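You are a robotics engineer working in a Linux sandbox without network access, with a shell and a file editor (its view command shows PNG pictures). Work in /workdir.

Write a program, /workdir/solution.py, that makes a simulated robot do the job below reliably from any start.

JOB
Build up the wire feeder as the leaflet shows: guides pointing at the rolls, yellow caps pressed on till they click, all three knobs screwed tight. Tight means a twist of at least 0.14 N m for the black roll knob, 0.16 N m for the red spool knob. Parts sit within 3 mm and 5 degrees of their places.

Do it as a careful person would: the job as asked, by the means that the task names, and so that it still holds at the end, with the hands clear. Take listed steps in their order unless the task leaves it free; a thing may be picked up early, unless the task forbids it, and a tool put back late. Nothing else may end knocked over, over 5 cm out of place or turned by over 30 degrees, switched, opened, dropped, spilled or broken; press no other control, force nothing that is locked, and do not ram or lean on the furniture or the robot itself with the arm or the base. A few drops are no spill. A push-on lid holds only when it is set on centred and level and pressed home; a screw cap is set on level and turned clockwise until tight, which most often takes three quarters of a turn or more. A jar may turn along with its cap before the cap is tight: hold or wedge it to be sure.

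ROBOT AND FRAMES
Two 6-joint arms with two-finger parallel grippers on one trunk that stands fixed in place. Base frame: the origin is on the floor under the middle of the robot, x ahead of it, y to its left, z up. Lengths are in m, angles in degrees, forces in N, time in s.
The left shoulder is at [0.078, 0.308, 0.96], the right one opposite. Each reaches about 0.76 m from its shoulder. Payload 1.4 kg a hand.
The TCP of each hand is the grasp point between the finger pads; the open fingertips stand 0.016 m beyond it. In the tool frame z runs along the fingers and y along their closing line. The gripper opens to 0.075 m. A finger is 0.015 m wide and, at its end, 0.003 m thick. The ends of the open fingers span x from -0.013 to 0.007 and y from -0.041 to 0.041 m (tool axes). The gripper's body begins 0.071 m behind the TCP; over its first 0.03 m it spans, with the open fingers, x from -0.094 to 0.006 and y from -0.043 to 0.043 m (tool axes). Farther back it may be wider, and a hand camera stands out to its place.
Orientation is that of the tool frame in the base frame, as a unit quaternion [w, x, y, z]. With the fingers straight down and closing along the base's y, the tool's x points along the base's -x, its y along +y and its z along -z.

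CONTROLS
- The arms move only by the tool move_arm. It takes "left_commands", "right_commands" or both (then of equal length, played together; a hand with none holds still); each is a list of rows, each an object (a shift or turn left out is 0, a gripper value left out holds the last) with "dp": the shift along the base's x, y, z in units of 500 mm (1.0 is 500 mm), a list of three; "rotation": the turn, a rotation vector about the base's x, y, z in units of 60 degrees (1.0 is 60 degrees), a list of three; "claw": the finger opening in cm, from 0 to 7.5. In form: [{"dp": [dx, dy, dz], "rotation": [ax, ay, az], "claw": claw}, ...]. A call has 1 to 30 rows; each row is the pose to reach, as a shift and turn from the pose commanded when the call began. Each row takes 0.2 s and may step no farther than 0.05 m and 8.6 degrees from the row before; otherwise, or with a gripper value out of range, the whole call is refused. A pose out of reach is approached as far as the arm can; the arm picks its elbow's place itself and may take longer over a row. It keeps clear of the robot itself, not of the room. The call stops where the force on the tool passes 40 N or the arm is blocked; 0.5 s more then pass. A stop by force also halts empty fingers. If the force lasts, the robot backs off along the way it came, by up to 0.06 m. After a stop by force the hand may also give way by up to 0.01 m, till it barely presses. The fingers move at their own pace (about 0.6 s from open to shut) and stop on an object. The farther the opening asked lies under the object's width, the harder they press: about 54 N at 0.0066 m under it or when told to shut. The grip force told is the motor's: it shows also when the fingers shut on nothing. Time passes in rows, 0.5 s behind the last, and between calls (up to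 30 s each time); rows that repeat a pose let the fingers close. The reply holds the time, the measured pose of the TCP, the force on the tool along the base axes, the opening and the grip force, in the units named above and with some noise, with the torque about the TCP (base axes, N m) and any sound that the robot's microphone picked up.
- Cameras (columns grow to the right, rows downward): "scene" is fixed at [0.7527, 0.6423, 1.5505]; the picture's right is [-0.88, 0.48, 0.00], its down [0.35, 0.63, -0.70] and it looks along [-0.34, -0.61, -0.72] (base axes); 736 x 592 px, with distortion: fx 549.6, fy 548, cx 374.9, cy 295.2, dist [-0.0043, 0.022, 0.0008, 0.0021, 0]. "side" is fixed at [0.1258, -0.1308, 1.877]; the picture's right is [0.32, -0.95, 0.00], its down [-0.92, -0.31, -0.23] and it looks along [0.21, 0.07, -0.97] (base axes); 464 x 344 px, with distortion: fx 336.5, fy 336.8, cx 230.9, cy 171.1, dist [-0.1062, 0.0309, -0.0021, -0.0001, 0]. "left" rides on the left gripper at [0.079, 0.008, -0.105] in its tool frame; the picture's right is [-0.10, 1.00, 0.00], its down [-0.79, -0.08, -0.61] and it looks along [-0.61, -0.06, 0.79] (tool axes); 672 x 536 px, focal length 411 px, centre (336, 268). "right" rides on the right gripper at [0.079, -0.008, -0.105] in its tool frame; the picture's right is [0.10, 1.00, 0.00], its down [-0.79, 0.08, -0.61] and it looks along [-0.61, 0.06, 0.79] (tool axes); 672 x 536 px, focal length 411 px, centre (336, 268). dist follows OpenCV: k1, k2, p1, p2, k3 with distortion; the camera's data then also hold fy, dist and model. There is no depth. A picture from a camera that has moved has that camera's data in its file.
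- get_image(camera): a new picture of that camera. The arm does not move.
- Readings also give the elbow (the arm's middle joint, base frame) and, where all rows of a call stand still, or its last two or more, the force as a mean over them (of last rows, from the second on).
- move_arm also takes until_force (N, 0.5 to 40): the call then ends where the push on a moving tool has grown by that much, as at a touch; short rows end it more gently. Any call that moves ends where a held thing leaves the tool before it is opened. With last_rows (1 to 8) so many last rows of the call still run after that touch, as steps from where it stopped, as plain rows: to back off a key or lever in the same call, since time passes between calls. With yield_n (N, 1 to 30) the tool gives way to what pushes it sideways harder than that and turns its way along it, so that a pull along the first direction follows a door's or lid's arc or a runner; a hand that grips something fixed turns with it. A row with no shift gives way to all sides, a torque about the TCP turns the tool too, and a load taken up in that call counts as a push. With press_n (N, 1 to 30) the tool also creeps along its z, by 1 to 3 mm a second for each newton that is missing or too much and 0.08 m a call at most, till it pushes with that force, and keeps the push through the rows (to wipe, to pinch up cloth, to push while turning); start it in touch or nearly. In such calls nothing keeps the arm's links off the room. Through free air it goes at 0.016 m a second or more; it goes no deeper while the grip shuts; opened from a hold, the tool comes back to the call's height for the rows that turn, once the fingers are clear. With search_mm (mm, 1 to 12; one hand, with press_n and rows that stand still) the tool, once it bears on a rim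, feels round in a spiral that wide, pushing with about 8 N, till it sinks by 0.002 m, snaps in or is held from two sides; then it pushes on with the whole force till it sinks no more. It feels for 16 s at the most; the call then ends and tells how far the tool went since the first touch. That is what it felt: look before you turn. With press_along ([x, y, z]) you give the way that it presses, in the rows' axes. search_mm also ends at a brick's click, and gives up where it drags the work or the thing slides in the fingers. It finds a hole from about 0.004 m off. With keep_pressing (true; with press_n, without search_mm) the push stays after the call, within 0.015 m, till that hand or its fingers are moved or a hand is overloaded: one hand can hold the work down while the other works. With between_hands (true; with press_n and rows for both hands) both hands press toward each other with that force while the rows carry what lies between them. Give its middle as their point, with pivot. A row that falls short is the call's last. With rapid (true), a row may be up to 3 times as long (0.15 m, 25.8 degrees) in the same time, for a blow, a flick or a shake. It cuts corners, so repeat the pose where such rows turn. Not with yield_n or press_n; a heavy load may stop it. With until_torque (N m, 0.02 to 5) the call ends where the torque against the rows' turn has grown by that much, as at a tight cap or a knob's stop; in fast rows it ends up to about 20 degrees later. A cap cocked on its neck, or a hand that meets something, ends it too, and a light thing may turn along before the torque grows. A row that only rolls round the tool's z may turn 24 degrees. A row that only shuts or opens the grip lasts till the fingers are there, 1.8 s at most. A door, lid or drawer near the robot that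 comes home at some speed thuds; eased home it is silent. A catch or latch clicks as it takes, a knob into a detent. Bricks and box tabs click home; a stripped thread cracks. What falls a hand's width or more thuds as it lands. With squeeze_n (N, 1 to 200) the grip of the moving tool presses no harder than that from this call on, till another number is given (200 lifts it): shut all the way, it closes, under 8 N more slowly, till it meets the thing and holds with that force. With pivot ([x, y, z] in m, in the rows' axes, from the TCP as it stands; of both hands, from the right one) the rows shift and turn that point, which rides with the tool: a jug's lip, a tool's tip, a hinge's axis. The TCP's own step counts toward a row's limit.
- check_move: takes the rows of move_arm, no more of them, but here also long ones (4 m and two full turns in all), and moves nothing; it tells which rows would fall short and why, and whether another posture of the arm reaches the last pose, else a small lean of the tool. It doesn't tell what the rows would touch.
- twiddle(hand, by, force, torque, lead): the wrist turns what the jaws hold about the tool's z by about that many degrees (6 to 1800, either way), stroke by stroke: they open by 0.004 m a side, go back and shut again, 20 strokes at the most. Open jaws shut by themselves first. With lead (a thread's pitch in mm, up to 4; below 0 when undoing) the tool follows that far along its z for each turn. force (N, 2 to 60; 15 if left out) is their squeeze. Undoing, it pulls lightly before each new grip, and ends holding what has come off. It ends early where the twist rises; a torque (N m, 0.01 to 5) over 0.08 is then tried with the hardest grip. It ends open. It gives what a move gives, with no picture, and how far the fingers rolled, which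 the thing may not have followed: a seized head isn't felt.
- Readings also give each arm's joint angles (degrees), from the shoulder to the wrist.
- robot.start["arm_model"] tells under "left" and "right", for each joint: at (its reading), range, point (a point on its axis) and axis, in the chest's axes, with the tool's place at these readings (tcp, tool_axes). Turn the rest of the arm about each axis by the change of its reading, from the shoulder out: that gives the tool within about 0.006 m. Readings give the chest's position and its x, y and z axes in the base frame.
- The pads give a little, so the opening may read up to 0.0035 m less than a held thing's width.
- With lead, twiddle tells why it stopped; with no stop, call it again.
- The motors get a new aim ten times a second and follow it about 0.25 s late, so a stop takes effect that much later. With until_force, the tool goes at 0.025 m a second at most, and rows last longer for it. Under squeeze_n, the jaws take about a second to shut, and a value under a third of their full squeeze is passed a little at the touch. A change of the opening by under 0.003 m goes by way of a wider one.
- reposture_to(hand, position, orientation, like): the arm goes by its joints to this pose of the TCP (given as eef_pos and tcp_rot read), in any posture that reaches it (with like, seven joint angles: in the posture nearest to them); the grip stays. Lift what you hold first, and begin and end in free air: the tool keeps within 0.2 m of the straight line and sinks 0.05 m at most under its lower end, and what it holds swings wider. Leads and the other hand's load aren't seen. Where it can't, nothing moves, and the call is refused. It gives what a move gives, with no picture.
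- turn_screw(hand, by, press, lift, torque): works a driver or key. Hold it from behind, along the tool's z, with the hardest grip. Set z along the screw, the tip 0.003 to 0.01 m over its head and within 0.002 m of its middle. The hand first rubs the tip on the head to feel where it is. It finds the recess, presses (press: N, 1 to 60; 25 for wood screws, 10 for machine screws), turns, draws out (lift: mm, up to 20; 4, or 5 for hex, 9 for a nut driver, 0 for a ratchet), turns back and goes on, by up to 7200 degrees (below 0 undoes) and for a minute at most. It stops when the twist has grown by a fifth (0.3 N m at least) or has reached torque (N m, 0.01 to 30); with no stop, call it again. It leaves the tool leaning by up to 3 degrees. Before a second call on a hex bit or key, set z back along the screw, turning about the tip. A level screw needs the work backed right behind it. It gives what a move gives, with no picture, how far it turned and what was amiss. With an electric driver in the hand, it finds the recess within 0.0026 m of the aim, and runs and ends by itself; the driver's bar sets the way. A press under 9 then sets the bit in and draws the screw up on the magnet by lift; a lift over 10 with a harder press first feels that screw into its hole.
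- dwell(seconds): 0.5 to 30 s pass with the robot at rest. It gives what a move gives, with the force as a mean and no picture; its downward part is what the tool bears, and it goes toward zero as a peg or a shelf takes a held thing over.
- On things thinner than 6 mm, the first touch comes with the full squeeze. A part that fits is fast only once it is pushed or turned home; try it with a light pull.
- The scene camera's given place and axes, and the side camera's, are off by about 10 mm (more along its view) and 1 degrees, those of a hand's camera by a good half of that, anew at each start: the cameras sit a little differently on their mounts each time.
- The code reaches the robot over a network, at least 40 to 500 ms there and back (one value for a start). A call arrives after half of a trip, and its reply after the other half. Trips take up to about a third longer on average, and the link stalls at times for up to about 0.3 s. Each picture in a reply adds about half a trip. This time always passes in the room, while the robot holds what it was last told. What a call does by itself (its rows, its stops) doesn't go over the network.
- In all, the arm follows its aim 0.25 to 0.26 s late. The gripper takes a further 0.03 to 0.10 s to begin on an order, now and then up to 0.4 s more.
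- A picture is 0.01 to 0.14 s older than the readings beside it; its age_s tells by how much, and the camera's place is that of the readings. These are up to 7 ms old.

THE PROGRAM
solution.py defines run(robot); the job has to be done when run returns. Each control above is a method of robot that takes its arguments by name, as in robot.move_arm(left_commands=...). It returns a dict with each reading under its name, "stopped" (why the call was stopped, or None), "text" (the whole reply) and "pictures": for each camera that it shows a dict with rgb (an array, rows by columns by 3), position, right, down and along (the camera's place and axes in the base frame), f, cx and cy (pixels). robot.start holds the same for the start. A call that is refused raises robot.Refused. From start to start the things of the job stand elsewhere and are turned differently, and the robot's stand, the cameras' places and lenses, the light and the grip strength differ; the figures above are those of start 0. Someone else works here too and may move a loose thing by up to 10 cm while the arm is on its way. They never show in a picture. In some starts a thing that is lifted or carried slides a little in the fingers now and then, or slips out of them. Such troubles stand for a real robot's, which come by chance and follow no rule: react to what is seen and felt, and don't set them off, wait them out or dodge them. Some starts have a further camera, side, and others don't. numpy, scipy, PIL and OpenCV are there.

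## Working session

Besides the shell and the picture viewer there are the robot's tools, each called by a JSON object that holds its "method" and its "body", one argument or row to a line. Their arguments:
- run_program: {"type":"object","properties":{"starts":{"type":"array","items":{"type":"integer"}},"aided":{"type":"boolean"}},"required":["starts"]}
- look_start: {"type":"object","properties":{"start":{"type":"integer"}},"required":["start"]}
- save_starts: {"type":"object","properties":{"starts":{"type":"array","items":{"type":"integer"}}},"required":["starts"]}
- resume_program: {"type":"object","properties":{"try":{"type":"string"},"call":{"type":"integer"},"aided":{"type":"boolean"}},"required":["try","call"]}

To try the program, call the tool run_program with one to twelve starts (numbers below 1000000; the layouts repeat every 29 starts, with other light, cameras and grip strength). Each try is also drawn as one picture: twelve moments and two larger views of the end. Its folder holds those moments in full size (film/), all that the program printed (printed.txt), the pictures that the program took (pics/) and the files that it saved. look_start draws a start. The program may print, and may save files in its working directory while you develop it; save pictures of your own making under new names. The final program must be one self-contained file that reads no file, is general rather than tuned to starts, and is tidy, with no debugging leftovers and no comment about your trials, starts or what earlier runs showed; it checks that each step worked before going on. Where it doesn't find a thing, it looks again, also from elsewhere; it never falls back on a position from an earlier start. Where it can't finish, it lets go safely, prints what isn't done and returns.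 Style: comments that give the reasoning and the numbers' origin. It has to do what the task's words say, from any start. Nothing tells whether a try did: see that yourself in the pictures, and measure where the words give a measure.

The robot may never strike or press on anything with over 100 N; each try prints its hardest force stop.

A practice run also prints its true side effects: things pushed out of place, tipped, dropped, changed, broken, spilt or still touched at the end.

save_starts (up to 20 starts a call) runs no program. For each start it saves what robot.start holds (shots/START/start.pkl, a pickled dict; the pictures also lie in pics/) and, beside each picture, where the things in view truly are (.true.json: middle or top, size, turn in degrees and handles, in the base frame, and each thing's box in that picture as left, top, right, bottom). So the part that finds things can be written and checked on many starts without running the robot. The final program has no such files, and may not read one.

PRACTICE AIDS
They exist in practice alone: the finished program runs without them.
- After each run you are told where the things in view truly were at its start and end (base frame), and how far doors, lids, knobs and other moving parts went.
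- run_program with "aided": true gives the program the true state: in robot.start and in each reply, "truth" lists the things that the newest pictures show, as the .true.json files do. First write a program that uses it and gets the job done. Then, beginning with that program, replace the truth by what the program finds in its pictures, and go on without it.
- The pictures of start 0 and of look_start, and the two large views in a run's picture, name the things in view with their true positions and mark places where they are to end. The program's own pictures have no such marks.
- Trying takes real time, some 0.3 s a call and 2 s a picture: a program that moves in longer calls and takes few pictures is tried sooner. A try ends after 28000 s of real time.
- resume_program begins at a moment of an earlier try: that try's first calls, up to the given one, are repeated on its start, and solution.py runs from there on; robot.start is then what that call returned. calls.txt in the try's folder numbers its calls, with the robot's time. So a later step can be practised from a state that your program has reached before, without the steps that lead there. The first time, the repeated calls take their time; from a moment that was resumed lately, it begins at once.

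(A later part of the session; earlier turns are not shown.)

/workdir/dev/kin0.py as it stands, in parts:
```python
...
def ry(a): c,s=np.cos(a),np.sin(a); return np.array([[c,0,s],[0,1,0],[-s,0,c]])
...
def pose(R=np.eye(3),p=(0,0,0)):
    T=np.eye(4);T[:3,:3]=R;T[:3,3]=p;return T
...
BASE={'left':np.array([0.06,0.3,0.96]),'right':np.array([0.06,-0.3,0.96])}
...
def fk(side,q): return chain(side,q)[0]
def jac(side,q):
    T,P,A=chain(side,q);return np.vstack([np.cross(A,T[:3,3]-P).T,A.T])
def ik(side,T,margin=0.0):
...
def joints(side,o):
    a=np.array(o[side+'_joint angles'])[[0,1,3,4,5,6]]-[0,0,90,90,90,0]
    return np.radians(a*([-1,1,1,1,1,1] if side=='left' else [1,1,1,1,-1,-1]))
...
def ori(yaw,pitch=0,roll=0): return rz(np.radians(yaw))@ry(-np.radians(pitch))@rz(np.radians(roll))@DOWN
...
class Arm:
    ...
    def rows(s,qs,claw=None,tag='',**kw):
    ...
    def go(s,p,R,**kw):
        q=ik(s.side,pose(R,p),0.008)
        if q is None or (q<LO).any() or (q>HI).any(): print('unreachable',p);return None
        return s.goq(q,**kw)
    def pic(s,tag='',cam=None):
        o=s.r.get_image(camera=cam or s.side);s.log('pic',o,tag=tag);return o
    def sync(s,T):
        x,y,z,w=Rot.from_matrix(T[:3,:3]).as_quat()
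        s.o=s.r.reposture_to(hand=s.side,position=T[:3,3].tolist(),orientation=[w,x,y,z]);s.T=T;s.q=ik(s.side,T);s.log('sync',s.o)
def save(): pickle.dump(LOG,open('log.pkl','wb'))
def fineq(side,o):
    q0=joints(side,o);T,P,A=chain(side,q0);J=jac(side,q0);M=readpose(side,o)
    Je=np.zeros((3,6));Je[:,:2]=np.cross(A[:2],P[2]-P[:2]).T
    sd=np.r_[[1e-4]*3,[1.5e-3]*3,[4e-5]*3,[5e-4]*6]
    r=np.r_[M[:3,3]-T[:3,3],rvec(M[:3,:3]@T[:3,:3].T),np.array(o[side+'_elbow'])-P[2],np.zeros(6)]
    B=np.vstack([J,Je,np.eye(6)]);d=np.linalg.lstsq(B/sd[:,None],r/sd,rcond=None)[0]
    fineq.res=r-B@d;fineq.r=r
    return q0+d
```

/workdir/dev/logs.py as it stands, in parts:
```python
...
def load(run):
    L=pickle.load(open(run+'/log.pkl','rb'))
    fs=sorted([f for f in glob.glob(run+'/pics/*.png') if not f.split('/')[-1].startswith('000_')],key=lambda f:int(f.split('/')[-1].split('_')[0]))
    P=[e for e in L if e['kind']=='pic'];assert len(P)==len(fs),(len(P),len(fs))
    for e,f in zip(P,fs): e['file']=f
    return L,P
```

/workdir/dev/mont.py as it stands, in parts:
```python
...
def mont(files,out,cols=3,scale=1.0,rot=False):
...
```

```bash
cd /workdir/dev; cat kin0.py > ../solution.py; cat >> ../solution.py <<'E'
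def run(robot):
    a=Arm(robot,'right');b=Arm(robot,'left')
    rng=np.random.default_rng(0)
    try:
        a.sync(pose(ori(0),[0.35,-0.18,0.95]))
        b.sync(pose(ori(0),[0.35,0.35,0.95]))
        a.go([0.35,-0.1,0.98],ori(0),claw=2)
        b.go([0.36,0.0,1.02],ori(-90,70),claw=7.5,hold=3);b.pic('side')
        a.go([0.35,-0.1,0.98],ori(35),claw=2,hold=3);b.pic('side')
        a.go([0.35,-0.12,0.98],ori(90),claw=2,hold=3);b.pic('side')
        a.go([0.35,-0.3,0.93],ori(0),claw=2,hold=3);b.pic('side')
        b.go([0.36,0.0,1.1],ori(-90,70),claw=7.5,hold=3);b.pic('side')
        b.go([0.45,0.3,0.86],ori(0));a.go([0.45,-0.3,0.86],ori(-20))
        for arm in (a,b):
            for c in (7.5,5,2.5,0):
                arm.rows([arm.q]*5,claw=c);arm.pic('fing')
        a.go([0.5,-0.13,0.88],ori(20,10),claw=3)
        q0=a.q.copy()
        # repeatability of vertical approaches at several speeds
        for n in (2,6,15):
            for k in range(6):
                p=np.array([0.5,-0.13,0.86])+rng.uniform(-.002,.002,3)
                a.go(p+[0,0,.03],ori(20,10),tag='up')
                a.rows([ik('right',pose(ori(20,10),p+[0,0,.03*(1-i/n)])) for i in range(1,n+1)],tag='dn%d'%n)
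                a.rows([a.q]*3,tag='rest')
        # pulses
        q0=fineq('right',a.o);a.rows([q0]*3,tag='c')
        d=np.radians([.4,1.5,.7,.8,.8,.95])
        for sg in (1,-1):
          for m in (1.0,1.2,1.4,1.6,1.8,2,2.3):
            for k in range(2):
                q0=fineq('right',a.o);a.rows([q0+sg*m*d*[1,-1,1,1,1,1],q0,q0],tag='p%.1f'%(sg*m))
        # decaying shake
        for k in range(8):
            q0=ik('right',pose(ori(20,10),np.array([0.5,-0.13,0.88])+rng.uniform(-.004,.004,3)))
            a.rows([q0+(-1)**i*m*d*[1,-1,1,1,1,1] for i,m in enumerate(np.linspace(2.6,0.8,20))]+[q0],tag='shake')
    finally: save()
E
```

```text
(no output)
```

{"method": "run_program", "body": {
  "starts": [58]
}}

```text
start 58: the program crashed; ended at 147 s after 116 calls; force stops 0; side effects: none; picture: runs/007_start58/film.png
truly, at the start (base frame, m): white inlet guide middle [0.387, 0.125, 0.756], turned 122.0 degrees; green middle guide middle [0.524, 0.243, 0.756], turned -80.0 degrees; brass outlet guide middle [0.357, -0.275, 0.756], turned 112.0 degrees; brass pinion middle [0.394, -0.484, 0.75], turned 37.0 degrees; grey drive gear middle [0.361, 0.033, 0.75], turned -81.0 degrees; steel feed roll middle [0.365, 0.279, 0.746], turned 143.0 degrees; red pressure arm middle [0.584, 0.207, 0.752], turned -70.0 degrees; grey drive gear middle [0.367, -0.137, 0.75], turned -148.0 degrees; steel feed roll middle [0.51, -0.349, 0.746], turned 107.0 degrees; red pressure arm middle [0.623, -0.396, 0.752], turned 53.0 degrees; blue wire spool middle [0.705, 0.31, 0.762], turned -89.0 degrees; black roll knob middle [0.467, 0.391, 0.751], turned -84.0 degrees; yellow pivot cap middle [0.436, 0.314, 0.748], turned -141.0 degrees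; black roll knob middle [0.52, -0.56, 0.751], turned -34.0 degrees; yellow pivot cap middle [0.402, -0.418, 0.748], turned -5.0 degrees; red spool knob middle [0.471, -0.446, 0.75], turned 103.0 degrees
truly, at the end (base frame, m): white inlet guide middle [0.387, 0.125, 0.756], turned 122.0 degrees; green middle guide middle [0.524, 0.243, 0.756], turned -80.0 degrees; brass outlet guide middle [0.357, -0.275, 0.756], turned 112.0 degrees; brass pinion middle [0.394, -0.484, 0.75], turned 37.0 degrees; grey drive gear middle [0.361, 0.033, 0.75], turned -81.0 degrees; steel feed roll middle [0.365, 0.279, 0.746], turned 143.0 degrees; red pressure arm middle [0.584, 0.207, 0.752], turned -70.0 degrees; grey drive gear middle [0.367, -0.137, 0.75], turned -148.0 degrees; steel feed roll middle [0.51, -0.349, 0.746], turned 107.0 degrees; red pressure arm middle [0.623, -0.396, 0.752], turned 53.0 degrees; blue wire spool middle [0.705, 0.31, 0.762], turned -89.0 degrees; black roll knob middle [0.467, 0.391, 0.751], turned -84.0 degrees; yellow pivot cap middle [0.436, 0.314, 0.748], turned -141.0 degrees; black roll knob middle [0.52, -0.56, 0.751], turned -34.0 degrees; yellow pivot cap middle [0.402, -0.418, 0.748], turned -5.0 degrees; red spool knob middle [0.471, -0.446, 0.75], turned 103.0 degrees
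Traceback (most recent call last):
  File "solution.py", line 113, in run
    a.rows([q0+(-1)**i*m*d*[1,-1,1,1,1,1] for i,m in enumerate(np.linspace(2.6,0.8,20))]+[q0],tag='shake')
    ~~~~~~^^^^^^^^^^^^^^^^^^^^^^^^^^^^^^^^^^^^^^^^^^^^^^^^^^^^^^^^^^^^^^^^^^^^^^^^^^^^^^^^^^^^^^^^^^^^^^^^
  File "solution.py", line 50, in rows
    s.o=s.r.move_arm(**{s.side+'_commands':rows},**kw);s.T=T;s.q=np.array(q);s.log('move',s.o,tag=tag)
        ~~~~~~~~~~~~^^^^^^^^^^^^^^^^^^^^^^^^^^^^^^^^^^
Refused: row 1 steps farther than a row can; nothing moved
```

```bash
cd /workdir/dev; python3 - <<'E'
from kin0 import *; from logs import *; from mont import *
np.set_printoptions(precision=2,suppress=True,linewidth=200,floatmode='fixed',sign=' ')
L,P=load('../runs/007_start58')
mont([(255*(cv2.imread(e['file'])/255.)**.7).astype(np.uint8) for e in P[:5]]+[P[7]['file']],'../v/a.jpg',3,.9,True)
qp=0
for e in L:
    if e['kind']!='move' or e['side']!='right':continue
    q=fineq('right',e['o'])
    if e['tag'] in('rest','shake'): print(e['tag'],np.degrees(e['qc']-q),(np.array(e['o']['right_eef_pos'])-fk('right',e['qc'])[:3,3])*1000,(fk('right',q)-fk('right',qp))[:3,3]*1000 if e['tag']=='rest' else '')
    elif e['tag'][:1]=='p':print(e['tag'],np.degrees(q-qp))
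    qp=q
E
```

```text
rest [-0.29  1.49  0.44 -0.83 -0.04  0.85] [-0.15  3.22 13.74] [ 2.78  1.08 -0.19]
rest [ 0.04  1.07  0.68 -0.67 -0.13  0.60] [  1.83   1.25  10.95] [ 2.64  1.05 -0.65]
rest [-0.13  1.12  1.18 -0.99 -0.02  0.63] [  2.37   2.28  14.13] [ 3.04  1.18 -0.23]
rest [-0.08  1.29  0.72 -0.69 -0.04  0.66] [  2.06   1.94  13.49] [ 2.91  0.98 -0.79]
rest [-0.43  0.93 -0.58 -0.03  0.08  0.97] [-2.33  2.87  4.58] [ 3.15  1.13 -0.18]
rest [ 0.01  0.51  0.15 -0.51 -0.09  0.51] [-0.60  0.15  4.63] [ 2.81  1.05 -0.31]
rest [-0.20  0.53  0.18 -0.44  0.01  0.71] [-0.80  1.51  5.09] [ 0.67  0.29 -0.03]
rest [-0.08  0.36  0.14 -0.49 -0.03  0.58] [-1.10  0.42  3.61] [ 0.83  0.22 -0.12]
rest [ 0.01  0.66  0.72 -0.65 -0.18  0.81] [ 0.94  1.97  8.51] [ 1.09  0.38 -0.39]
rest [-0.14  1.18  0.86 -0.67 -0.06  0.72] [  2.18   2.76  13.20] [ 0.95  0.37 -0.31]
rest [-0.00  0.84  0.46 -0.69 -0.14  0.81] [ 0.05  1.54  8.76] [ 0.80  0.27 -0.15]
rest [-0.13  0.90  0.82 -0.85  0.03  0.64] [  1.21   1.50  10.66] [ 0.22  0.00 -0.98]
rest [ 0.02  0.72  0.58 -0.51 -0.01  0.55] [ 1.56  0.84  8.16] [ 0.38  0.26 -0.38]
rest [-0.09  0.49  0.96 -0.96  0.01  0.58] [ 0.77  1.41  8.11] [ 0.04  0.07 -0.34]
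rest [-0.01  0.70  0.26 -0.59 -0.09  0.72] [-0.48  0.85  6.63] [ 0.44  0.14 -0.25]
rest [-0.11  0.77  0.55 -0.57 -0.06  0.81] [ 0.64  2.09  8.71] [ 0.57  0.12 -0.18]
rest [-0.00  0.38  0.36 -0.49 -0.01  0.41] [ 0.26  0.37  4.15] [ 0.32  0.17 -0.07]
rest [ 0.03  0.52  0.32 -0.61 -0.05  0.42] [-0.36  0.09  5.57] [ 0.50  0.10 -0.48]
p1.0 [-0.01 -0.00  0.18  0.00 -0.04 -0.00]
p1.0 [ 0.00  0.01  0.20  0.05  0.01 -0.00]
p1.2 [-0.01 -0.01  0.06 -0.00 -0.03  0.11]
p1.2 [-0.00 -0.00  0.02  0.14 -0.01  0.01]
p1.4 [ 0.00  0.00 -0.01  0.08  0.01 -0.00]
p1.4 [ 0.07 -0.11  0.12 -0.03  0.01 -0.01]
p1.6 [ 0.03  0.00 -0.04  0.43  0.07 -0.01]
p1.6 [-0.10  0.10 -0.12  0.20  0.12  0.20]
p1.8 [ 0.05 -0.11  0.15  0.06  0.02  0.21]
p1.8 [ 0.03 -0.02  0.85 -0.15  0.05  0.09]
p2.0 [-0.21 -0.07  0.97 -0.11  0.20  0.18]
p2.0 [-0.05 -0.00  0.52  0.09  0.09  0.33]
p2.3 [ 0.00  0.00  0.21  0.21  0.11  0.39]
p2.3 [ 0.02 -0.00  0.20  0.20  0.26  0.39]
p-1.0 [ 0.17  0.06 -0.09 -0.01 -0.13  0.03]
p-1.0 [ 0.01 -0.00  0.02 -0.05  0.03 -0.01]
p-1.2 [-0.01  0.00 -0.01 -0.01 -0.02  0.01]
p-1.2 [-0.00  0.01 -0.06 -0.01 -0.01 -0.01]
p-1.4 [ 0.01 -0.01 -0.02 -0.08  0.01  0.01]
p-1.4 [-0.14 -0.07  0.12 -0.24  0.04 -0.03]
p-1.6 [-0.03  0.01 -0.06 -0.10 -0.17 -0.08]
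p-1.6 [-0.02 -0.02  0.06 -0.39 -0.02 -0.01]
p-1.8 [-0.06  0.15 -0.07 -0.01 -0.10 -0.12]
p-1.8 [-0.03  0.00 -0.01 -0.23 -0.14 -0.08]
p-2.0 [-0.12  0.32 -0.05 -0.11 -0.21 -0.09]
p-2.0 [-0.05  0.32 -0.17 -0.02 -0.15 -0.11]
p-2.3 [-0.10  0.26  0.38 -0.54 -0.11 -0.42]
p-2.3 [-0.03  0.01  0.06 -0.72 -0.16 -0.20]
```

View /workdir/v/a.jpg

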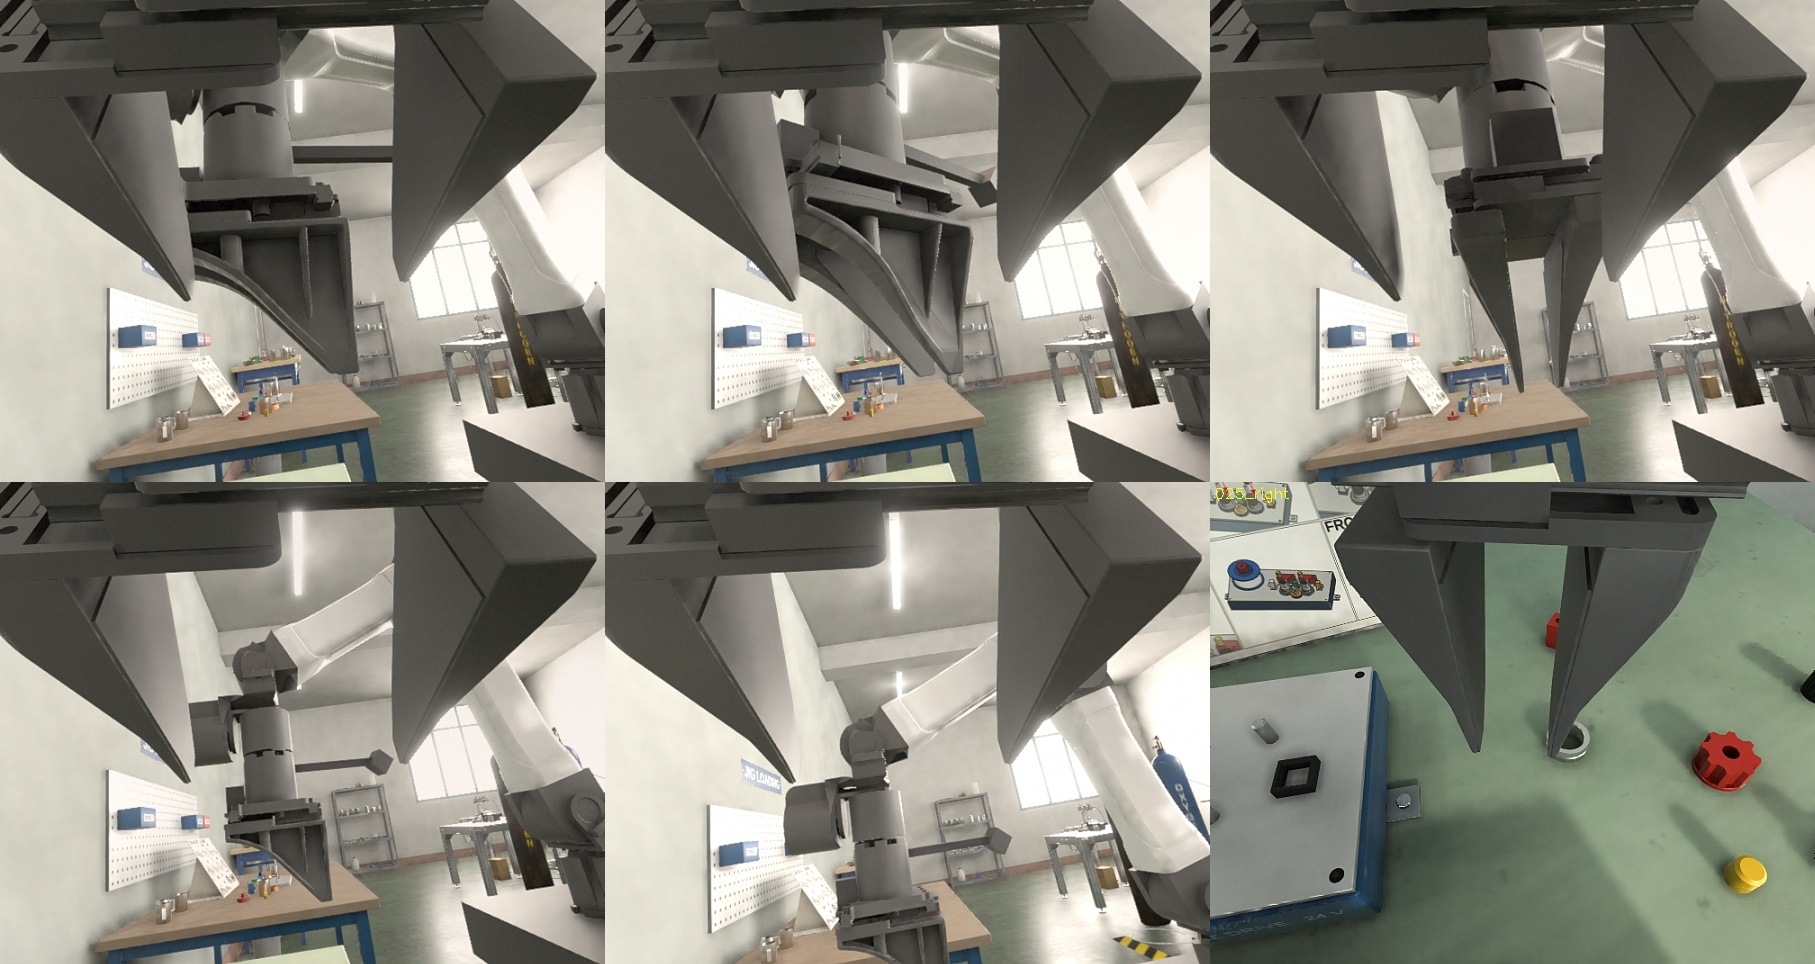

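```bash
cd /workdir/dev; python3 - <<'E'
from kin0 import *; from logs import *
np.set_printoptions(precision=2,suppress=True,linewidth=200,floatmode='fixed',sign=' ')
L,P=load('../runs/005_start29')
for e in [e for e in L if e.get('tag')=='fr'][:44:2]:
    o=e['o'];q=joints('right',o);el=np.array(o['right_elbow'])-BASE['right'];q1=np.arctan2(el[1],el[0]);q2=np.arctan2(np.hypot(*el[:2])-.02,el[2])
    print(np.degrees(e['qc']-q),np.degrees([q1,q2]-q[:2]),(o['right_eef_pos']-fk('right',q)[:3,3])*1000)
E
sed -i 's/\[4e-5\]\*3,\[5e-4\]\*6/[1]*3,[5e-4]*6/' kin0.py
cat kin0.py > ../solution.py; cat >> ../solution.py <<'E'
def run(robot):
    a=Arm(robot,'right')
    try:
        a.sync(pose(ori(0),[0.35,-0.18,0.95]))
        a.go([0.5,-0.13,0.89],ori(20,10),claw=3,hold=3)
        q0=fineq('right',a.o)
        for v in np.r_[np.arange(0,3.5,.1),np.arange(1.5,-2,-.1),np.arange(0,3.5,.1)]: a.rows([q0+np.radians(v)*np.array([.5,1,0,.8,.8,.8])]*2,tag='fr')
    finally: save()
E
```

```text
[-0.19  0.58 -0.91  0.23  0.90  1.19] [-0.02 -0.00] [-0.02  0.02  0.13]
[ 0.51 -0.22 -0.11  0.93  0.80  0.99] [-0.11  0.02] [ 0.10  0.24 -0.42]
[ 0.41 -1.12  0.69  0.63  0.90  0.99] [ 0.21  0.15] [-0.11  0.21 -0.19]
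[ 0.16 -1.37  0.54  0.38  0.55  0.64] [-0.02 -0.01] [ 0.09  0.20  0.05]
[-0.14 -0.87 -0.16  0.08  0.05  0.24] [-0.15  0.11] [ 0.16 -0.58  0.13]
[-0.34 -0.47 -0.56 -0.42 -0.35 -0.26] [-0.08 -0.04] [-0.05  0.17  0.33]
[-0.34  0.03 -0.26 -0.72 -0.65 -0.66] [-0.11  0.05] [ 0.15 -0.75 -0.59]
[-0.34  0.33 -0.36 -0.72 -0.85 -0.96] [ 0.06  0.03] [ 0.27 -0.01  0.17]
[-0.34  0.83 -0.76 -0.72 -0.85 -0.76] [ 0.03  0.07] [-0.32 -0.31  0.06]
[-0.34  1.23 -0.86 -0.72 -0.85 -0.76] [ 0.04 -0.08] [ 0.11  0.44  0.25]
[-0.44  1.23 -0.16 -1.02 -0.65 -0.76] [-0.01  0.08] [ 0.06 -0.28 -0.45]
[-0.54  1.33 -0.46 -1.22 -0.65 -0.96] [ 0.10 -0.04] [ 0.00  0.30  0.10]
[-0.54  1.33 -0.66 -0.92 -0.65 -0.86] [-0.05 -0.06] [ 0.46 -0.25  0.16]
[-0.44  1.23 -0.26 -1.12 -0.75 -0.76] [-0.02  0.05] [ 0.18  0.39  0.05]
[-0.44  1.03 -0.36 -1.22 -0.75 -0.76] [ 0.12 -0.09] [ 0.39  0.04  0.10]
[-0.14  1.03 -0.26 -0.42 -0.65 -0.66] [-0.08 -0.05] [ 0.13  0.14 -0.45]
[ 0.16  0.63 -0.06  0.18 -0.25 -0.26] [-0.01 -0.04] [ 0.16  0.27  0.08]
[ 0.56  0.23 -0.46  0.78  0.15  0.24] [ 0.14  0.11] [-0.08  0.23  0.13]
[ 0.46 -0.37  0.24  0.48  0.55  0.64] [ 0.06  0.01] [-0.01 -0.23  0.25]
[ 0.16 -0.67  0.54  0.68  1.05  1.14] [-0.05 -0.02] [-0.06 -0.29 -0.50]
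[ 0.46 -1.07 -0.26  0.98  0.65  1.04] [ 0.08 -0.01] [ 0.01  0.17 -0.34]
[ 0.46 -1.57  0.14  0.78  0.65  1.14] [ 0.07  0.11] [-0.04  0.02  0.27]
```

{"method": "run_program", "body": {
  "starts": [58],
  "aided": true
}}

```text
start 58: the program ran to its end; ended at 106 s after 107 calls; force stops 0; side effects: none; picture: runs/008_start58/film.png
truly, at the start (base frame, m): white inlet guide middle [0.387, 0.125, 0.756], turned 122.0 degrees; green middle guide middle [0.524, 0.243, 0.756], turned -80.0 degrees; brass outlet guide middle [0.357, -0.275, 0.756], turned 112.0 degrees; brass pinion middle [0.394, -0.484, 0.75], turned 37.0 degrees; grey drive gear middle [0.361, 0.033, 0.75], turned -81.0 degrees; steel feed roll middle [0.365, 0.279, 0.746], turned 143.0 degrees; red pressure arm middle [0.584, 0.207, 0.752], turned -70.0 degrees; grey drive gear middle [0.367, -0.137, 0.75], turned -148.0 degrees; steel feed roll middle [0.51, -0.349, 0.746], turned 107.0 degrees; red pressure arm middle [0.623, -0.396, 0.752], turned 53.0 degrees; blue wire spool middle [0.705, 0.31, 0.762], turned -89.0 degrees; black roll knob middle [0.467, 0.391, 0.751], turned -84.0 degrees; yellow pivot cap middle [0.436, 0.314, 0.748], turned -141.0 degrees; black roll knob middle [0.52, -0.56, 0.751], turned -34.0 degrees; yellow pivot cap middle [0.402, -0.418, 0.748], turned -5.0 degrees; red spool knob middle [0.471, -0.446, 0.75], turned 103.0 degrees
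truly, at the end (base frame, m): white inlet guide middle [0.387, 0.125, 0.756], turned 122.0 degrees; green middle guide middle [0.524, 0.243, 0.756], turned -80.0 degrees; brass outlet guide middle [0.357, -0.275, 0.756], turned 112.0 degrees; brass pinion middle [0.394, -0.484, 0.75], turned 37.0 degrees; grey drive gear middle [0.361, 0.033, 0.75], turned -81.0 degrees; steel feed roll middle [0.365, 0.279, 0.746], turned 143.0 degrees; red pressure arm middle [0.584, 0.207, 0.752], turned -70.0 degrees; grey drive gear middle [0.367, -0.137, 0.75], turned -148.0 degrees; steel feed roll middle [0.51, -0.349, 0.746], turned 107.0 degrees; red pressure arm middle [0.623, -0.396, 0.752], turned 53.0 degrees; blue wire spool middle [0.705, 0.31, 0.762], turned -89.0 degrees; black roll knob middle [0.467, 0.391, 0.751], turned -84.0 degrees; yellow pivot cap middle [0.436, 0.314, 0.748], turned -141.0 degrees; black roll knob middle [0.52, -0.56, 0.751], turned -34.0 degrees; yellow pivot cap middle [0.402, -0.418, 0.748], turned -5.0 degrees; red spool knob middle [0.471, -0.446, 0.75], turned 103.0 degrees
```

```bash
cd /workdir/dev; cat > plot.py <<'E'
import numpy as np,cv2
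def plot(panels,out,w=900,h=170):
    ims=[]
    for name,series in panels:
        im=np.full((h,w,3),255,np.uint8);lo=min(np.min(s) for s in series);hi=max(np.max(s) for s in series)+1e-9
        if lo<0<hi: y=int(h-8-(0-lo)/(hi-lo)*(h-16));cv2.line(im,(0,y),(w,y),(200,200,200))
        for s,c in zip(series,[(200,0,0),(0,0,220),(0,150,0),(0,0,0)]):
            p=np.c_[np.linspace(5,w-5,len(s)),h-8-(np.array(s)-lo)/(hi-lo)*(h-16)].astype(np.int32);cv2.polylines(im,[p],False,c,1,cv2.LINE_AA)
            for x in p:cv2.circle(im,tuple(x.tolist()),1,c,-1)
        cv2.putText(im,f'{name} [{lo:.2f},{hi:.2f}]',(5,14),0,.45,(0,0,0));im[-1]=0;ims.append(im)
    cv2.imwrite(out,np.vstack(ims))
E
python3 - <<'E'
from kin0 import *; from logs import *; from plot import *
L,P=load('../runs/008_start58')
E=[e for e in L if e.get('tag')=='fr'];Q=np.degrees([fineq('right',e['o']) for e in E]);C=np.degrees([e['qc'] for e in E])
plot([(f'j{j+1}',[C[:,j]-Q[0,j],Q[:,j]-Q[0,j],C[:,j]-Q[:,j]]) for j in range(6)],'../v/a.png')
E
```

```text
(no output)
```

View /workdir/v/a.png

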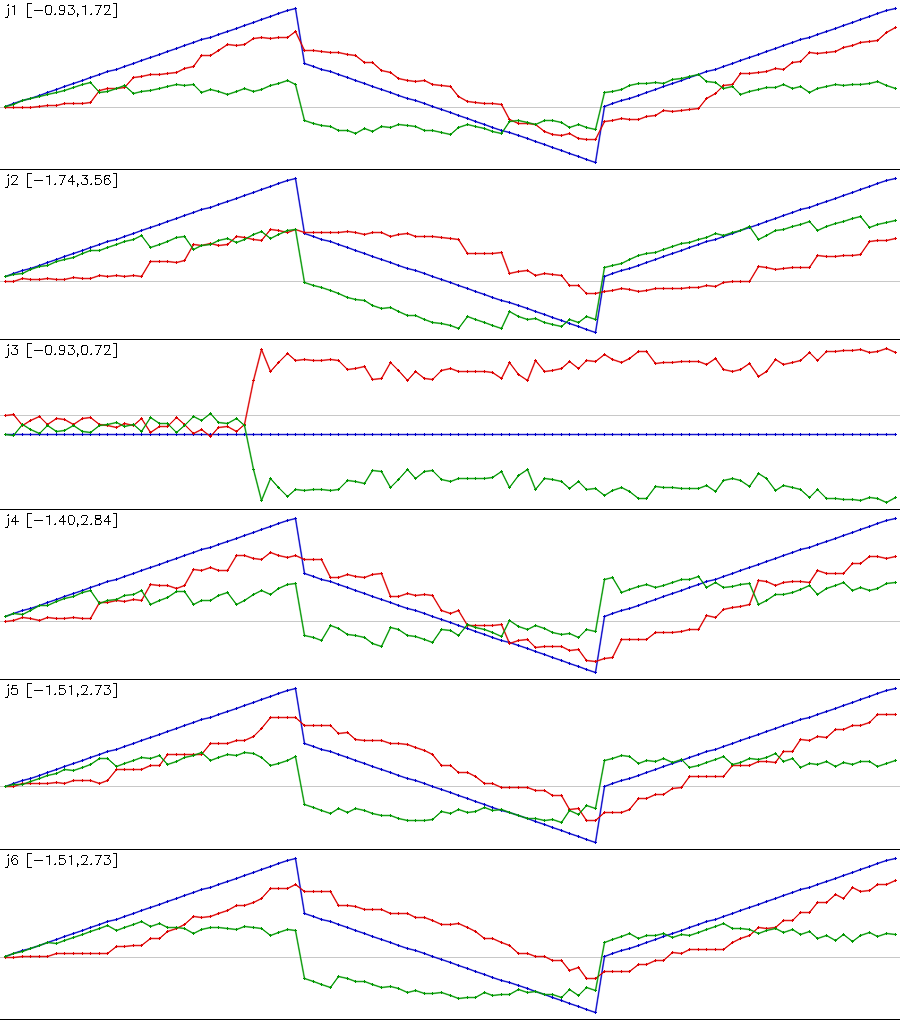

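```bash
cd /workdir/dev; python3 - <<'E'
from kin0 import *; from logs import *; from plot import *
np.set_printoptions(precision=2,suppress=True,linewidth=200,floatmode='fixed',sign=' ')
L,P=load('../runs/008_start58')
E=[e for e in L if e.get('tag')=='fr']
for e in E[:3]+E[14:40]:
    o=e['o'];q=joints('right',o);print(o['t'],o['right_joint angles'],np.array(o['right_eef_pos'])*1000,o['right_wrist_force'],o['right_torque'])
Q=np.array([fineq('right',e['o']) for e in E]);C=np.array([e['qc'] for e in E])
tau=np.array([jac('right',q).T@np.r_[e['o']['right_wrist_force'],e['o']['right_torque']] for e,q in zip(E,Q)])
print(np.linalg.lstsq(np.c_[Q-C,np.ones(len(Q))],tau,rcond=None)[0].T)
E
```

```text
3.9 [21.0, 48.0, 0.0, 55.2, 67.1, 90.5, 2.3] [ 494.30 -132.70  894.70] [2.2, 1.2, 0.8] [-0.06, 0.01, -0.01]
4.9 [21.0, 48.0, 0.0, 55.2, 67.1, 90.5, 2.3] [ 494.20 -132.60  894.60] [3.8, 0.2, 1.1] [-0.05, 0.01, 0.03]
5.8 [21.0, 48.1, 0.0, 55.1, 67.2, 90.4, 2.3] [ 494.20 -132.50  894.50] [-0.3, -0.1, -1.0] [-0.02, -0.03, 0.0]
17.5 [21.4, 48.2, 0.0, 55.1, 67.6, 90.0, 2.0] [ 490.90 -129.90  893.70] [-2.5, 0.2, 1.0] [-0.04, -0.04, -0.02]
18.5 [21.6, 48.2, 0.0, 55.1, 67.7, 90.0, 2.0] [ 490.30 -128.70  893.60] [-3.8, -1.3, -0.6] [0.0, -0.05, -0.05]
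19.5 [21.6, 48.2, 0.0, 55.2, 67.7, 90.0, 2.0] [ 490.10 -128.50  893.50] [-1.3, -0.4, 0.9] [0.0, -0.01, -0.05]
20.4 [21.6, 48.7, 0.0, 55.0, 68.1, 89.9, 1.8] [ 488.10 -128.90  890.20] [-5.2, -2.0, 0.2] [-0.02, -0.02, -0.08]
21.4 [21.6, 48.7, 0.0, 55.1, 68.1, 89.9, 1.8] [ 488.00 -128.80  890.10] [-3.7, -1.6, -0.3] [-0.08, -0.04, -0.07]
22.4 [21.6, 48.7, 0.0, 55.1, 68.1, 89.6, 1.6] [ 487.60 -128.00  890.00] [-0.6, -0.4, 1.4] [-0.05, -0.03, -0.06]
23.4 [21.6, 48.7, 0.0, 55.2, 68.0, 89.6, 1.5] [ 487.50 -127.90  889.90] [1.2, 0.4, 1.7] [-0.1, -0.02, -0.08]
24.3 [21.7, 48.7, 0.0, 55.1, 68.1, 89.6, 1.4] [ 487.30 -127.60  889.70] [-2.5, -0.7, -0.4] [-0.01, 0.0, -0.04]
25.3 [21.7, 49.3, 0.0, 55.0, 68.5, 89.6, 1.2] [ 485.20 -128.20  886.00] [-4.1, -1.5, -0.6] [-0.04, -0.07, -0.06]
26.3 [21.9, 49.3, 0.0, 55.1, 68.5, 89.6, 1.2] [ 484.70 -126.80  886.20] [-4.9, -1.3, -1.0] [-0.06, -0.09, -0.01]
27.2 [21.9, 49.3, 0.0, 55.0, 68.6, 89.3, 1.2] [ 484.30 -126.10  885.90] [-4.9, -3.0, 0.2] [0.02, -0.04, -0.04]
28.2 [22.0, 49.3, 0.0, 55.1, 68.5, 89.3, 1.1] [ 484.00 -125.60  885.90] [-3.6, -1.5, 0.2] [0.0, 0.0, -0.06]
29.2 [22.1, 49.3, 0.0, 55.1, 68.5, 89.3, 1.0] [ 483.60 -124.90  885.70] [-1.7, -0.8, 1.1] [-0.03, -0.04, -0.04]
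30.2 [22.1, 49.5, 0.0, 55.0, 68.9, 89.2, 0.9] [ 481.80 -125.50  883.90] [-4.5, -1.8, -0.6] [-0.04, -0.02, -0.06]
31.1 [22.1, 49.5, 0.0, 55.1, 68.9, 89.2, 0.9] [ 481.60 -125.50  883.80] [-1.3, -1.5, 0.5] [-0.03, -0.03, -0.05]
32.1 [22.2, 49.5, 0.0, 55.6, 68.8, 89.1, 0.8] [ 479.70 -125.10  882.40] [0.9, 0.4, 1.9] [-0.07, -0.03, -0.04]
33.1 [22.2, 49.4, 0.0, 55.9, 68.8, 88.9, 0.7] [ 478.30 -125.00  881.10] [1.9, 0.0, 1.8] [-0.03, -0.01, -0.09]
34.1 [22.2, 49.8, 0.0, 55.7, 69.0, 88.6, 0.4] [ 477.90 -124.60  879.50] [-5.1, -2.0, -0.9] [-0.05, -0.09, -0.08]
35.0 [22.2, 49.8, 0.0, 55.8, 68.9, 88.6, 0.4] [ 477.80 -124.50  879.40] [-3.7, -1.8, 0.4] [-0.02, -0.02, -0.05]
36.0 [22.2, 49.7, 0.0, 55.9, 68.9, 88.6, 0.4] [ 477.70 -124.50  879.30] [-0.3, 0.0, 0.4] [-0.07, 0.0, -0.05]
37.0 [22.3, 49.8, 0.0, 55.8, 68.9, 88.6, 0.3] [ 477.30 -123.80  879.10] [-2.9, -1.1, 0.0] [0.01, -0.02, -0.09]
38.0 [22.0, 49.7, 0.0, 55.8, 68.8, 88.8, 0.5] [ 478.90 -126.50  879.60] [0.0, 0.1, -1.0] [0.04, 0.07, 0.09]
38.9 [22.0, 49.7, 0.0, 55.8, 68.8, 88.8, 0.5] [ 479.00 -126.50  879.70] [-2.7, -1.3, -0.4] [0.03, 0.02, 0.07]
39.9 [22.0, 49.7, 0.0, 55.8, 68.8, 88.8, 0.5] [ 479.10 -126.60  879.80] [-2.1, -0.8, -1.0] [0.04, 0.0, 0.04]
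41.0 [22.0, 49.7, 0.0, 55.8, 68.3, 88.8, 0.5] [ 481.00 -126.10  879.50] [0.0, 0.0, -0.9] [0.06, 0.04, 0.03]
42.0 [22.0, 49.7, 0.0, 55.8, 68.3, 89.0, 0.9] [ 481.20 -126.30  879.50] [-1.2, -0.7, -0.4] [0.03, 0.06, 0.07]
[[ -9.80   2.96   1.59   2.68  20.47 -11.47   0.05]
 [-49.73   7.50  13.69  67.65  -7.63 -25.17   0.27]
 [-57.22 -11.09  18.23 110.80   3.33 -66.49   0.38]
 [-32.16 -17.99  12.18  85.21   9.07 -61.90   0.27]
 [ -0.39   1.19   1.04  -0.04   7.96  -3.48   0.01]
 [  6.93   0.19   0.72  -0.32   0.62  -1.20  -0.01]]
```

```bash
cd /workdir/dev
cat kin0.py > ../solution.py; cat >> ../solution.py <<'E'
def run(robot):
    a=Arm(robot,'right')
    try:
        a.sync(pose(ori(0),[0.35,-0.18,0.95]))
        a.go([0.53,-0.3,0.89],ori(0,10),claw=3,hold=3)
        q0=fineq('right',a.o);T0=fk('right',q0)
        for k in range(12): a.rows([q0]*4,tag='fr')
        print(a.o['text'][330:])
        for k in range(30): a.rows([ik('right',pose(T0[:3,:3],T0[:3,3]+[0.00005*k,0,0]))]*4,tag='fr')
        for k in range(30): a.rows([ik('right',pose(ry(np.radians(.012*k))@T0[:3,:3],T0[:3,3]))]*4,tag='fr')
        for k in range(30): a.rows([q0+np.radians([0,.03*k,0,0,0,0])]*4,tag='fr')
        for k in range(4): a.rows([q0]*4,tag='fr')
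    finally: save()
E
```

```text
(no output)
```

{"method": "run_program", "body": {
  "starts": [58],
  "aided": true
}}

```text
start 58: the program ran to its end; ended at 149 s after 108 calls; force stops 0; side effects: none; picture: runs/009_start58/film.png
truly, at the start (base frame, m): white inlet guide middle [0.387, 0.125, 0.756], turned 122.0 degrees; green middle guide middle [0.524, 0.243, 0.756], turned -80.0 degrees; brass outlet guide middle [0.357, -0.275, 0.756], turned 112.0 degrees; brass pinion middle [0.394, -0.484, 0.75], turned 37.0 degrees; grey drive gear middle [0.361, 0.033, 0.75], turned -81.0 degrees; steel feed roll middle [0.365, 0.279, 0.746], turned 143.0 degrees; red pressure arm middle [0.584, 0.207, 0.752], turned -70.0 degrees; grey drive gear middle [0.367, -0.137, 0.75], turned -148.0 degrees; steel feed roll middle [0.51, -0.349, 0.746], turned 107.0 degrees; red pressure arm middle [0.623, -0.396, 0.752], turned 53.0 degrees; blue wire spool middle [0.705, 0.31, 0.762], turned -89.0 degrees; black roll knob middle [0.467, 0.391, 0.751], turned -84.0 degrees; yellow pivot cap middle [0.436, 0.314, 0.748], turned -141.0 degrees; black roll knob middle [0.52, -0.56, 0.751], turned -34.0 degrees; yellow pivot cap middle [0.402, -0.418, 0.748], turned -5.0 degrees; red spool knob middle [0.471, -0.446, 0.75], turned 103.0 degrees
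truly, at the end (base frame, m): white inlet guide middle [0.387, 0.125, 0.756], turned 122.0 degrees; green middle guide middle [0.524, 0.243, 0.756], turned -80.0 degrees; brass outlet guide middle [0.357, -0.275, 0.756], turned 112.0 degrees; brass pinion middle [0.394, -0.484, 0.75], turned 37.0 degrees; grey drive gear middle [0.361, 0.033, 0.75], turned -81.0 degrees; steel feed roll middle [0.365, 0.279, 0.746], turned 143.0 degrees; red pressure arm middle [0.584, 0.207, 0.752], turned -70.0 degrees; grey drive gear middle [0.367, -0.137, 0.75], turned -148.0 degrees; steel feed roll middle [0.51, -0.349, 0.746], turned 107.0 degrees; red pressure arm middle [0.623, -0.396, 0.752], turned 53.0 degrees; blue wire spool middle [0.705, 0.31, 0.762], turned -89.0 degrees; black roll knob middle [0.467, 0.391, 0.751], turned -84.0 degrees; yellow pivot cap middle [0.436, 0.314, 0.748], turned -141.0 degrees; black roll knob middle [0.52, -0.56, 0.751], turned -34.0 degrees; yellow pivot cap middle [0.402, -0.418, 0.748], turned -5.0 degrees; red spool knob middle [0.471, -0.446, 0.75], turned 103.0 degrees
.319, 1.222]
right_eef_pos: [0.5223, -0.3024, 0.8951]
right_tcp_rot: [0.083, 0.008, 0.997, -0.008]
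right_wrist_force: [1.0, 1.3, 1.0]
right_mean force: [1.42, -0.03, 0.67]
right_torque: [-0.01, -0.01, 0.0]
right_gripper_width: 0.03
right_gripper_force: 0.0
right_joint angles: [0.0, 47.3, 0.0, 56.4, 66.8, 90.9, 0.8]
right_elbow: [0.274, -0.2999, 1.1388]
right joints allow a turn about the tool's z of: [120.0, -120.0]
chest position: [0.0, 0.0001, 0.96]
chest axes: [[1.0, 0.0, 0.0], [0.0, 1.0, 0.0], [0.0, 0.0, 1.0]]
```

```bash
cd /workdir/dev; python3 - <<'E'
from kin0 import *; from logs import *; from plot import *
L,P=load('../runs/009_start58')
E=[e for e in L if e.get('tag')=='fr'];Q=np.degrees([fineq('right',e['o']) for e in E]);C=np.degrees([e['qc'] for e in E])
F=np.array([e['o']['right_wrist_force'] for e in E]);M=np.array([e['o']['right_torque'] for e in E])
plot([(f'j{j+1}',[C[:,j]-Q[0,j],Q[:,j]-Q[0,j]]) for j in (1,2,3)]+[('F',F.T),('M',M.T)],'../v/a.png',h=130)
E
```

```text
(no output)
```

View /workdir/v/a.png

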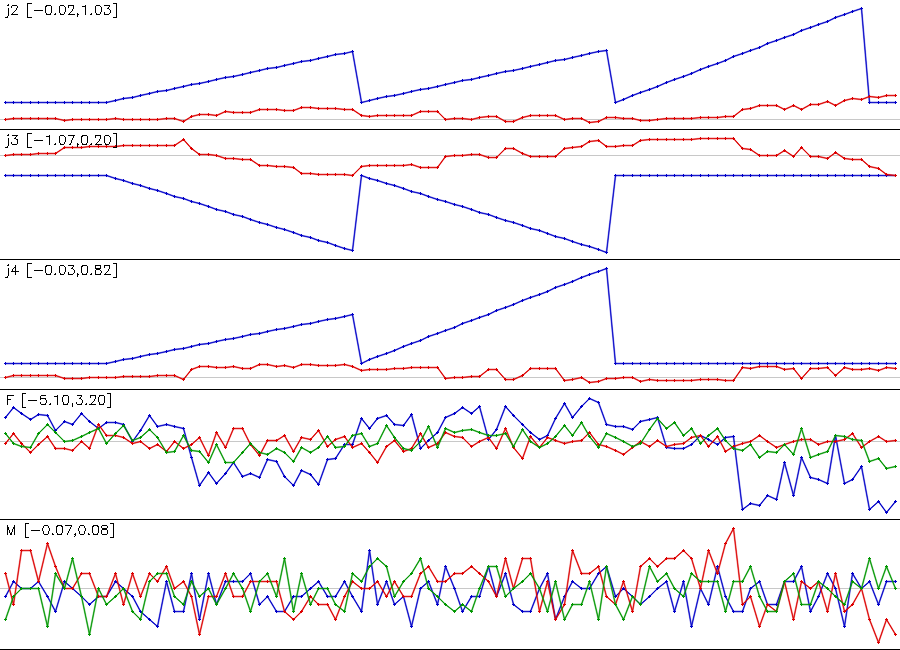

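```bash
cd /workdir/dev; python3 - <<'E'
from kin0 import *; from logs import *; from plot import *
pn=[]
for r in ('009','008'):
    L,P=load(f'../runs/{r}_start58')
    E=[e for e in L if e.get('tag')=='fr']
    F=np.array([e['o'].get('right_mean force',[0,0,0]) for e in E]);p=np.array([e['o']['right_eef_pos'] for e in E]);Q=np.degrees([joints('right',e['o']) for e in E])
    pn+=[('F',F.T)]+([('p',(p-p[0]).T*1000),('q',(Q-Q[0]).T[1:4])] if r=='009' else [])
plot(pn,'../v/a.png',h=170)
E
```

```text
(no output)
```

View /workdir/v/a.png

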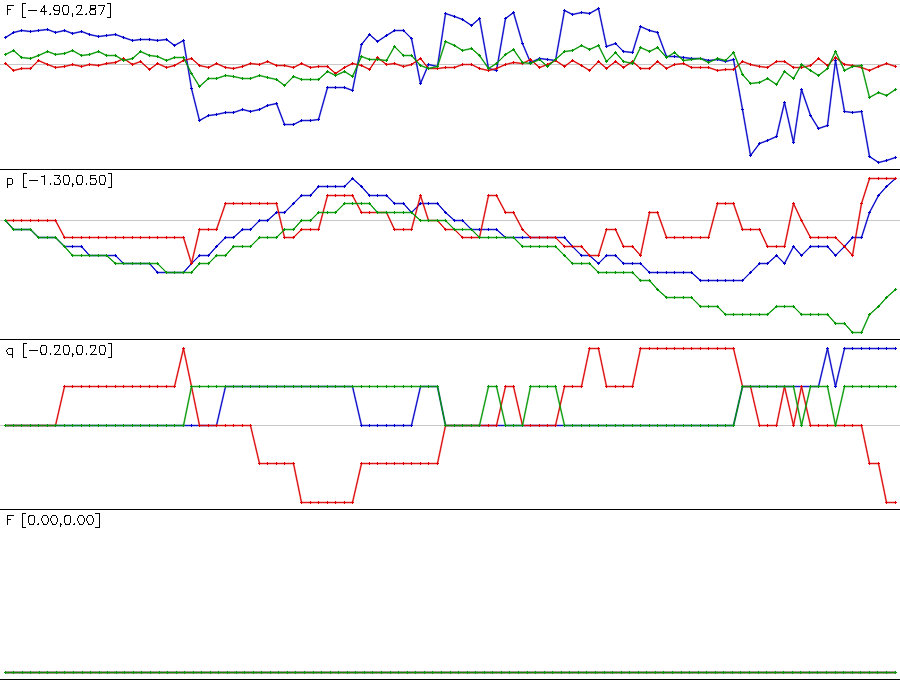

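```bash
cd /workdir/dev; cat kin0.py > ../solution.py; cat >> ../solution.py <<'E'
def run(robot):
    a=Arm(robot,'right');rng=np.random.default_rng(1)
    try:
        a.sync(pose(ori(0),[0.35,-0.18,0.95]))
        a.go([0.53,-0.3,0.89],ori(0,10),claw=3,hold=3)
        q0=fineq('right',a.o);d=np.radians([.1,.4,.4,.2,.2,.2])
        for mode in range(4):
            for k in range(25):
                q=q0+rng.uniform(-1,1,6)*d
                w=np.radians([[0]*6,[0,0,0,0,0,.6],[0,.5,0,0,0,0],[.25,0,0,0,0,0]][mode])
                a.rows([q+w,q-w,q+w]+[q]*6,tag='m%d'%mode)
    finally: save()
E
```

```text
(no output)
```

{"method": "run_program", "body": {
  "starts": [58],
  "aided": true
}}

```text
start 58: the program ran to its end; ended at 241 s after 102 calls; force stops 0; side effects: none; picture: runs/010_start58/film.png
truly, at the start (base frame, m): white inlet guide middle [0.387, 0.125, 0.756], turned 122.0 degrees; green middle guide middle [0.524, 0.243, 0.756], turned -80.0 degrees; brass outlet guide middle [0.357, -0.275, 0.756], turned 112.0 degrees; brass pinion middle [0.394, -0.484, 0.75], turned 37.0 degrees; grey drive gear middle [0.361, 0.033, 0.75], turned -81.0 degrees; steel feed roll middle [0.365, 0.279, 0.746], turned 143.0 degrees; red pressure arm middle [0.584, 0.207, 0.752], turned -70.0 degrees; grey drive gear middle [0.367, -0.137, 0.75], turned -148.0 degrees; steel feed roll middle [0.51, -0.349, 0.746], turned 107.0 degrees; red pressure arm middle [0.623, -0.396, 0.752], turned 53.0 degrees; blue wire spool middle [0.705, 0.31, 0.762], turned -89.0 degrees; black roll knob middle [0.467, 0.391, 0.751], turned -84.0 degrees; yellow pivot cap middle [0.436, 0.314, 0.748], turned -141.0 degrees; black roll knob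 middle [0.52, -0.56, 0.751], turned -34.0 degrees; yellow pivot cap middle [0.402, -0.418, 0.748], turned -5.0 degrees; red spool knob middle [0.471, -0.446, 0.75], turned 103.0 degrees
truly, at the end (base frame, m): white inlet guide middle [0.387, 0.125, 0.756], turned 122.0 degrees; green middle guide middle [0.524, 0.243, 0.756], turned -80.0 degrees; brass outlet guide middle [0.357, -0.275, 0.756], turned 112.0 degrees; brass pinion middle [0.394, -0.484, 0.75], turned 37.0 degrees; grey drive gear middle [0.361, 0.033, 0.75], turned -81.0 degrees; steel feed roll middle [0.365, 0.279, 0.746], turned 143.0 degrees; red pressure arm middle [0.584, 0.207, 0.752], turned -70.0 degrees; grey drive gear middle [0.367, -0.137, 0.75], turned -148.0 degrees; steel feed roll middle [0.51, -0.349, 0.746], turned 107.0 degrees; red pressure arm middle [0.623, -0.396, 0.752], turned 53.0 degrees; blue wire spool middle [0.705, 0.31, 0.762], turned -89.0 degrees; black roll knob middle [0.467, 0.391, 0.751], turned -84.0 degrees; yellow pivot cap middle [0.436, 0.314, 0.748], turned -141.0 degrees; black roll knob middle [0.52, -0.56, 0.751], turned -34.0 degrees; yellow pivot cap middle [0.402, -0.418, 0.748], turned -5.0 degrees; red spool knob middle [0.471, -0.446, 0.75], turned 103.0 degrees
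```

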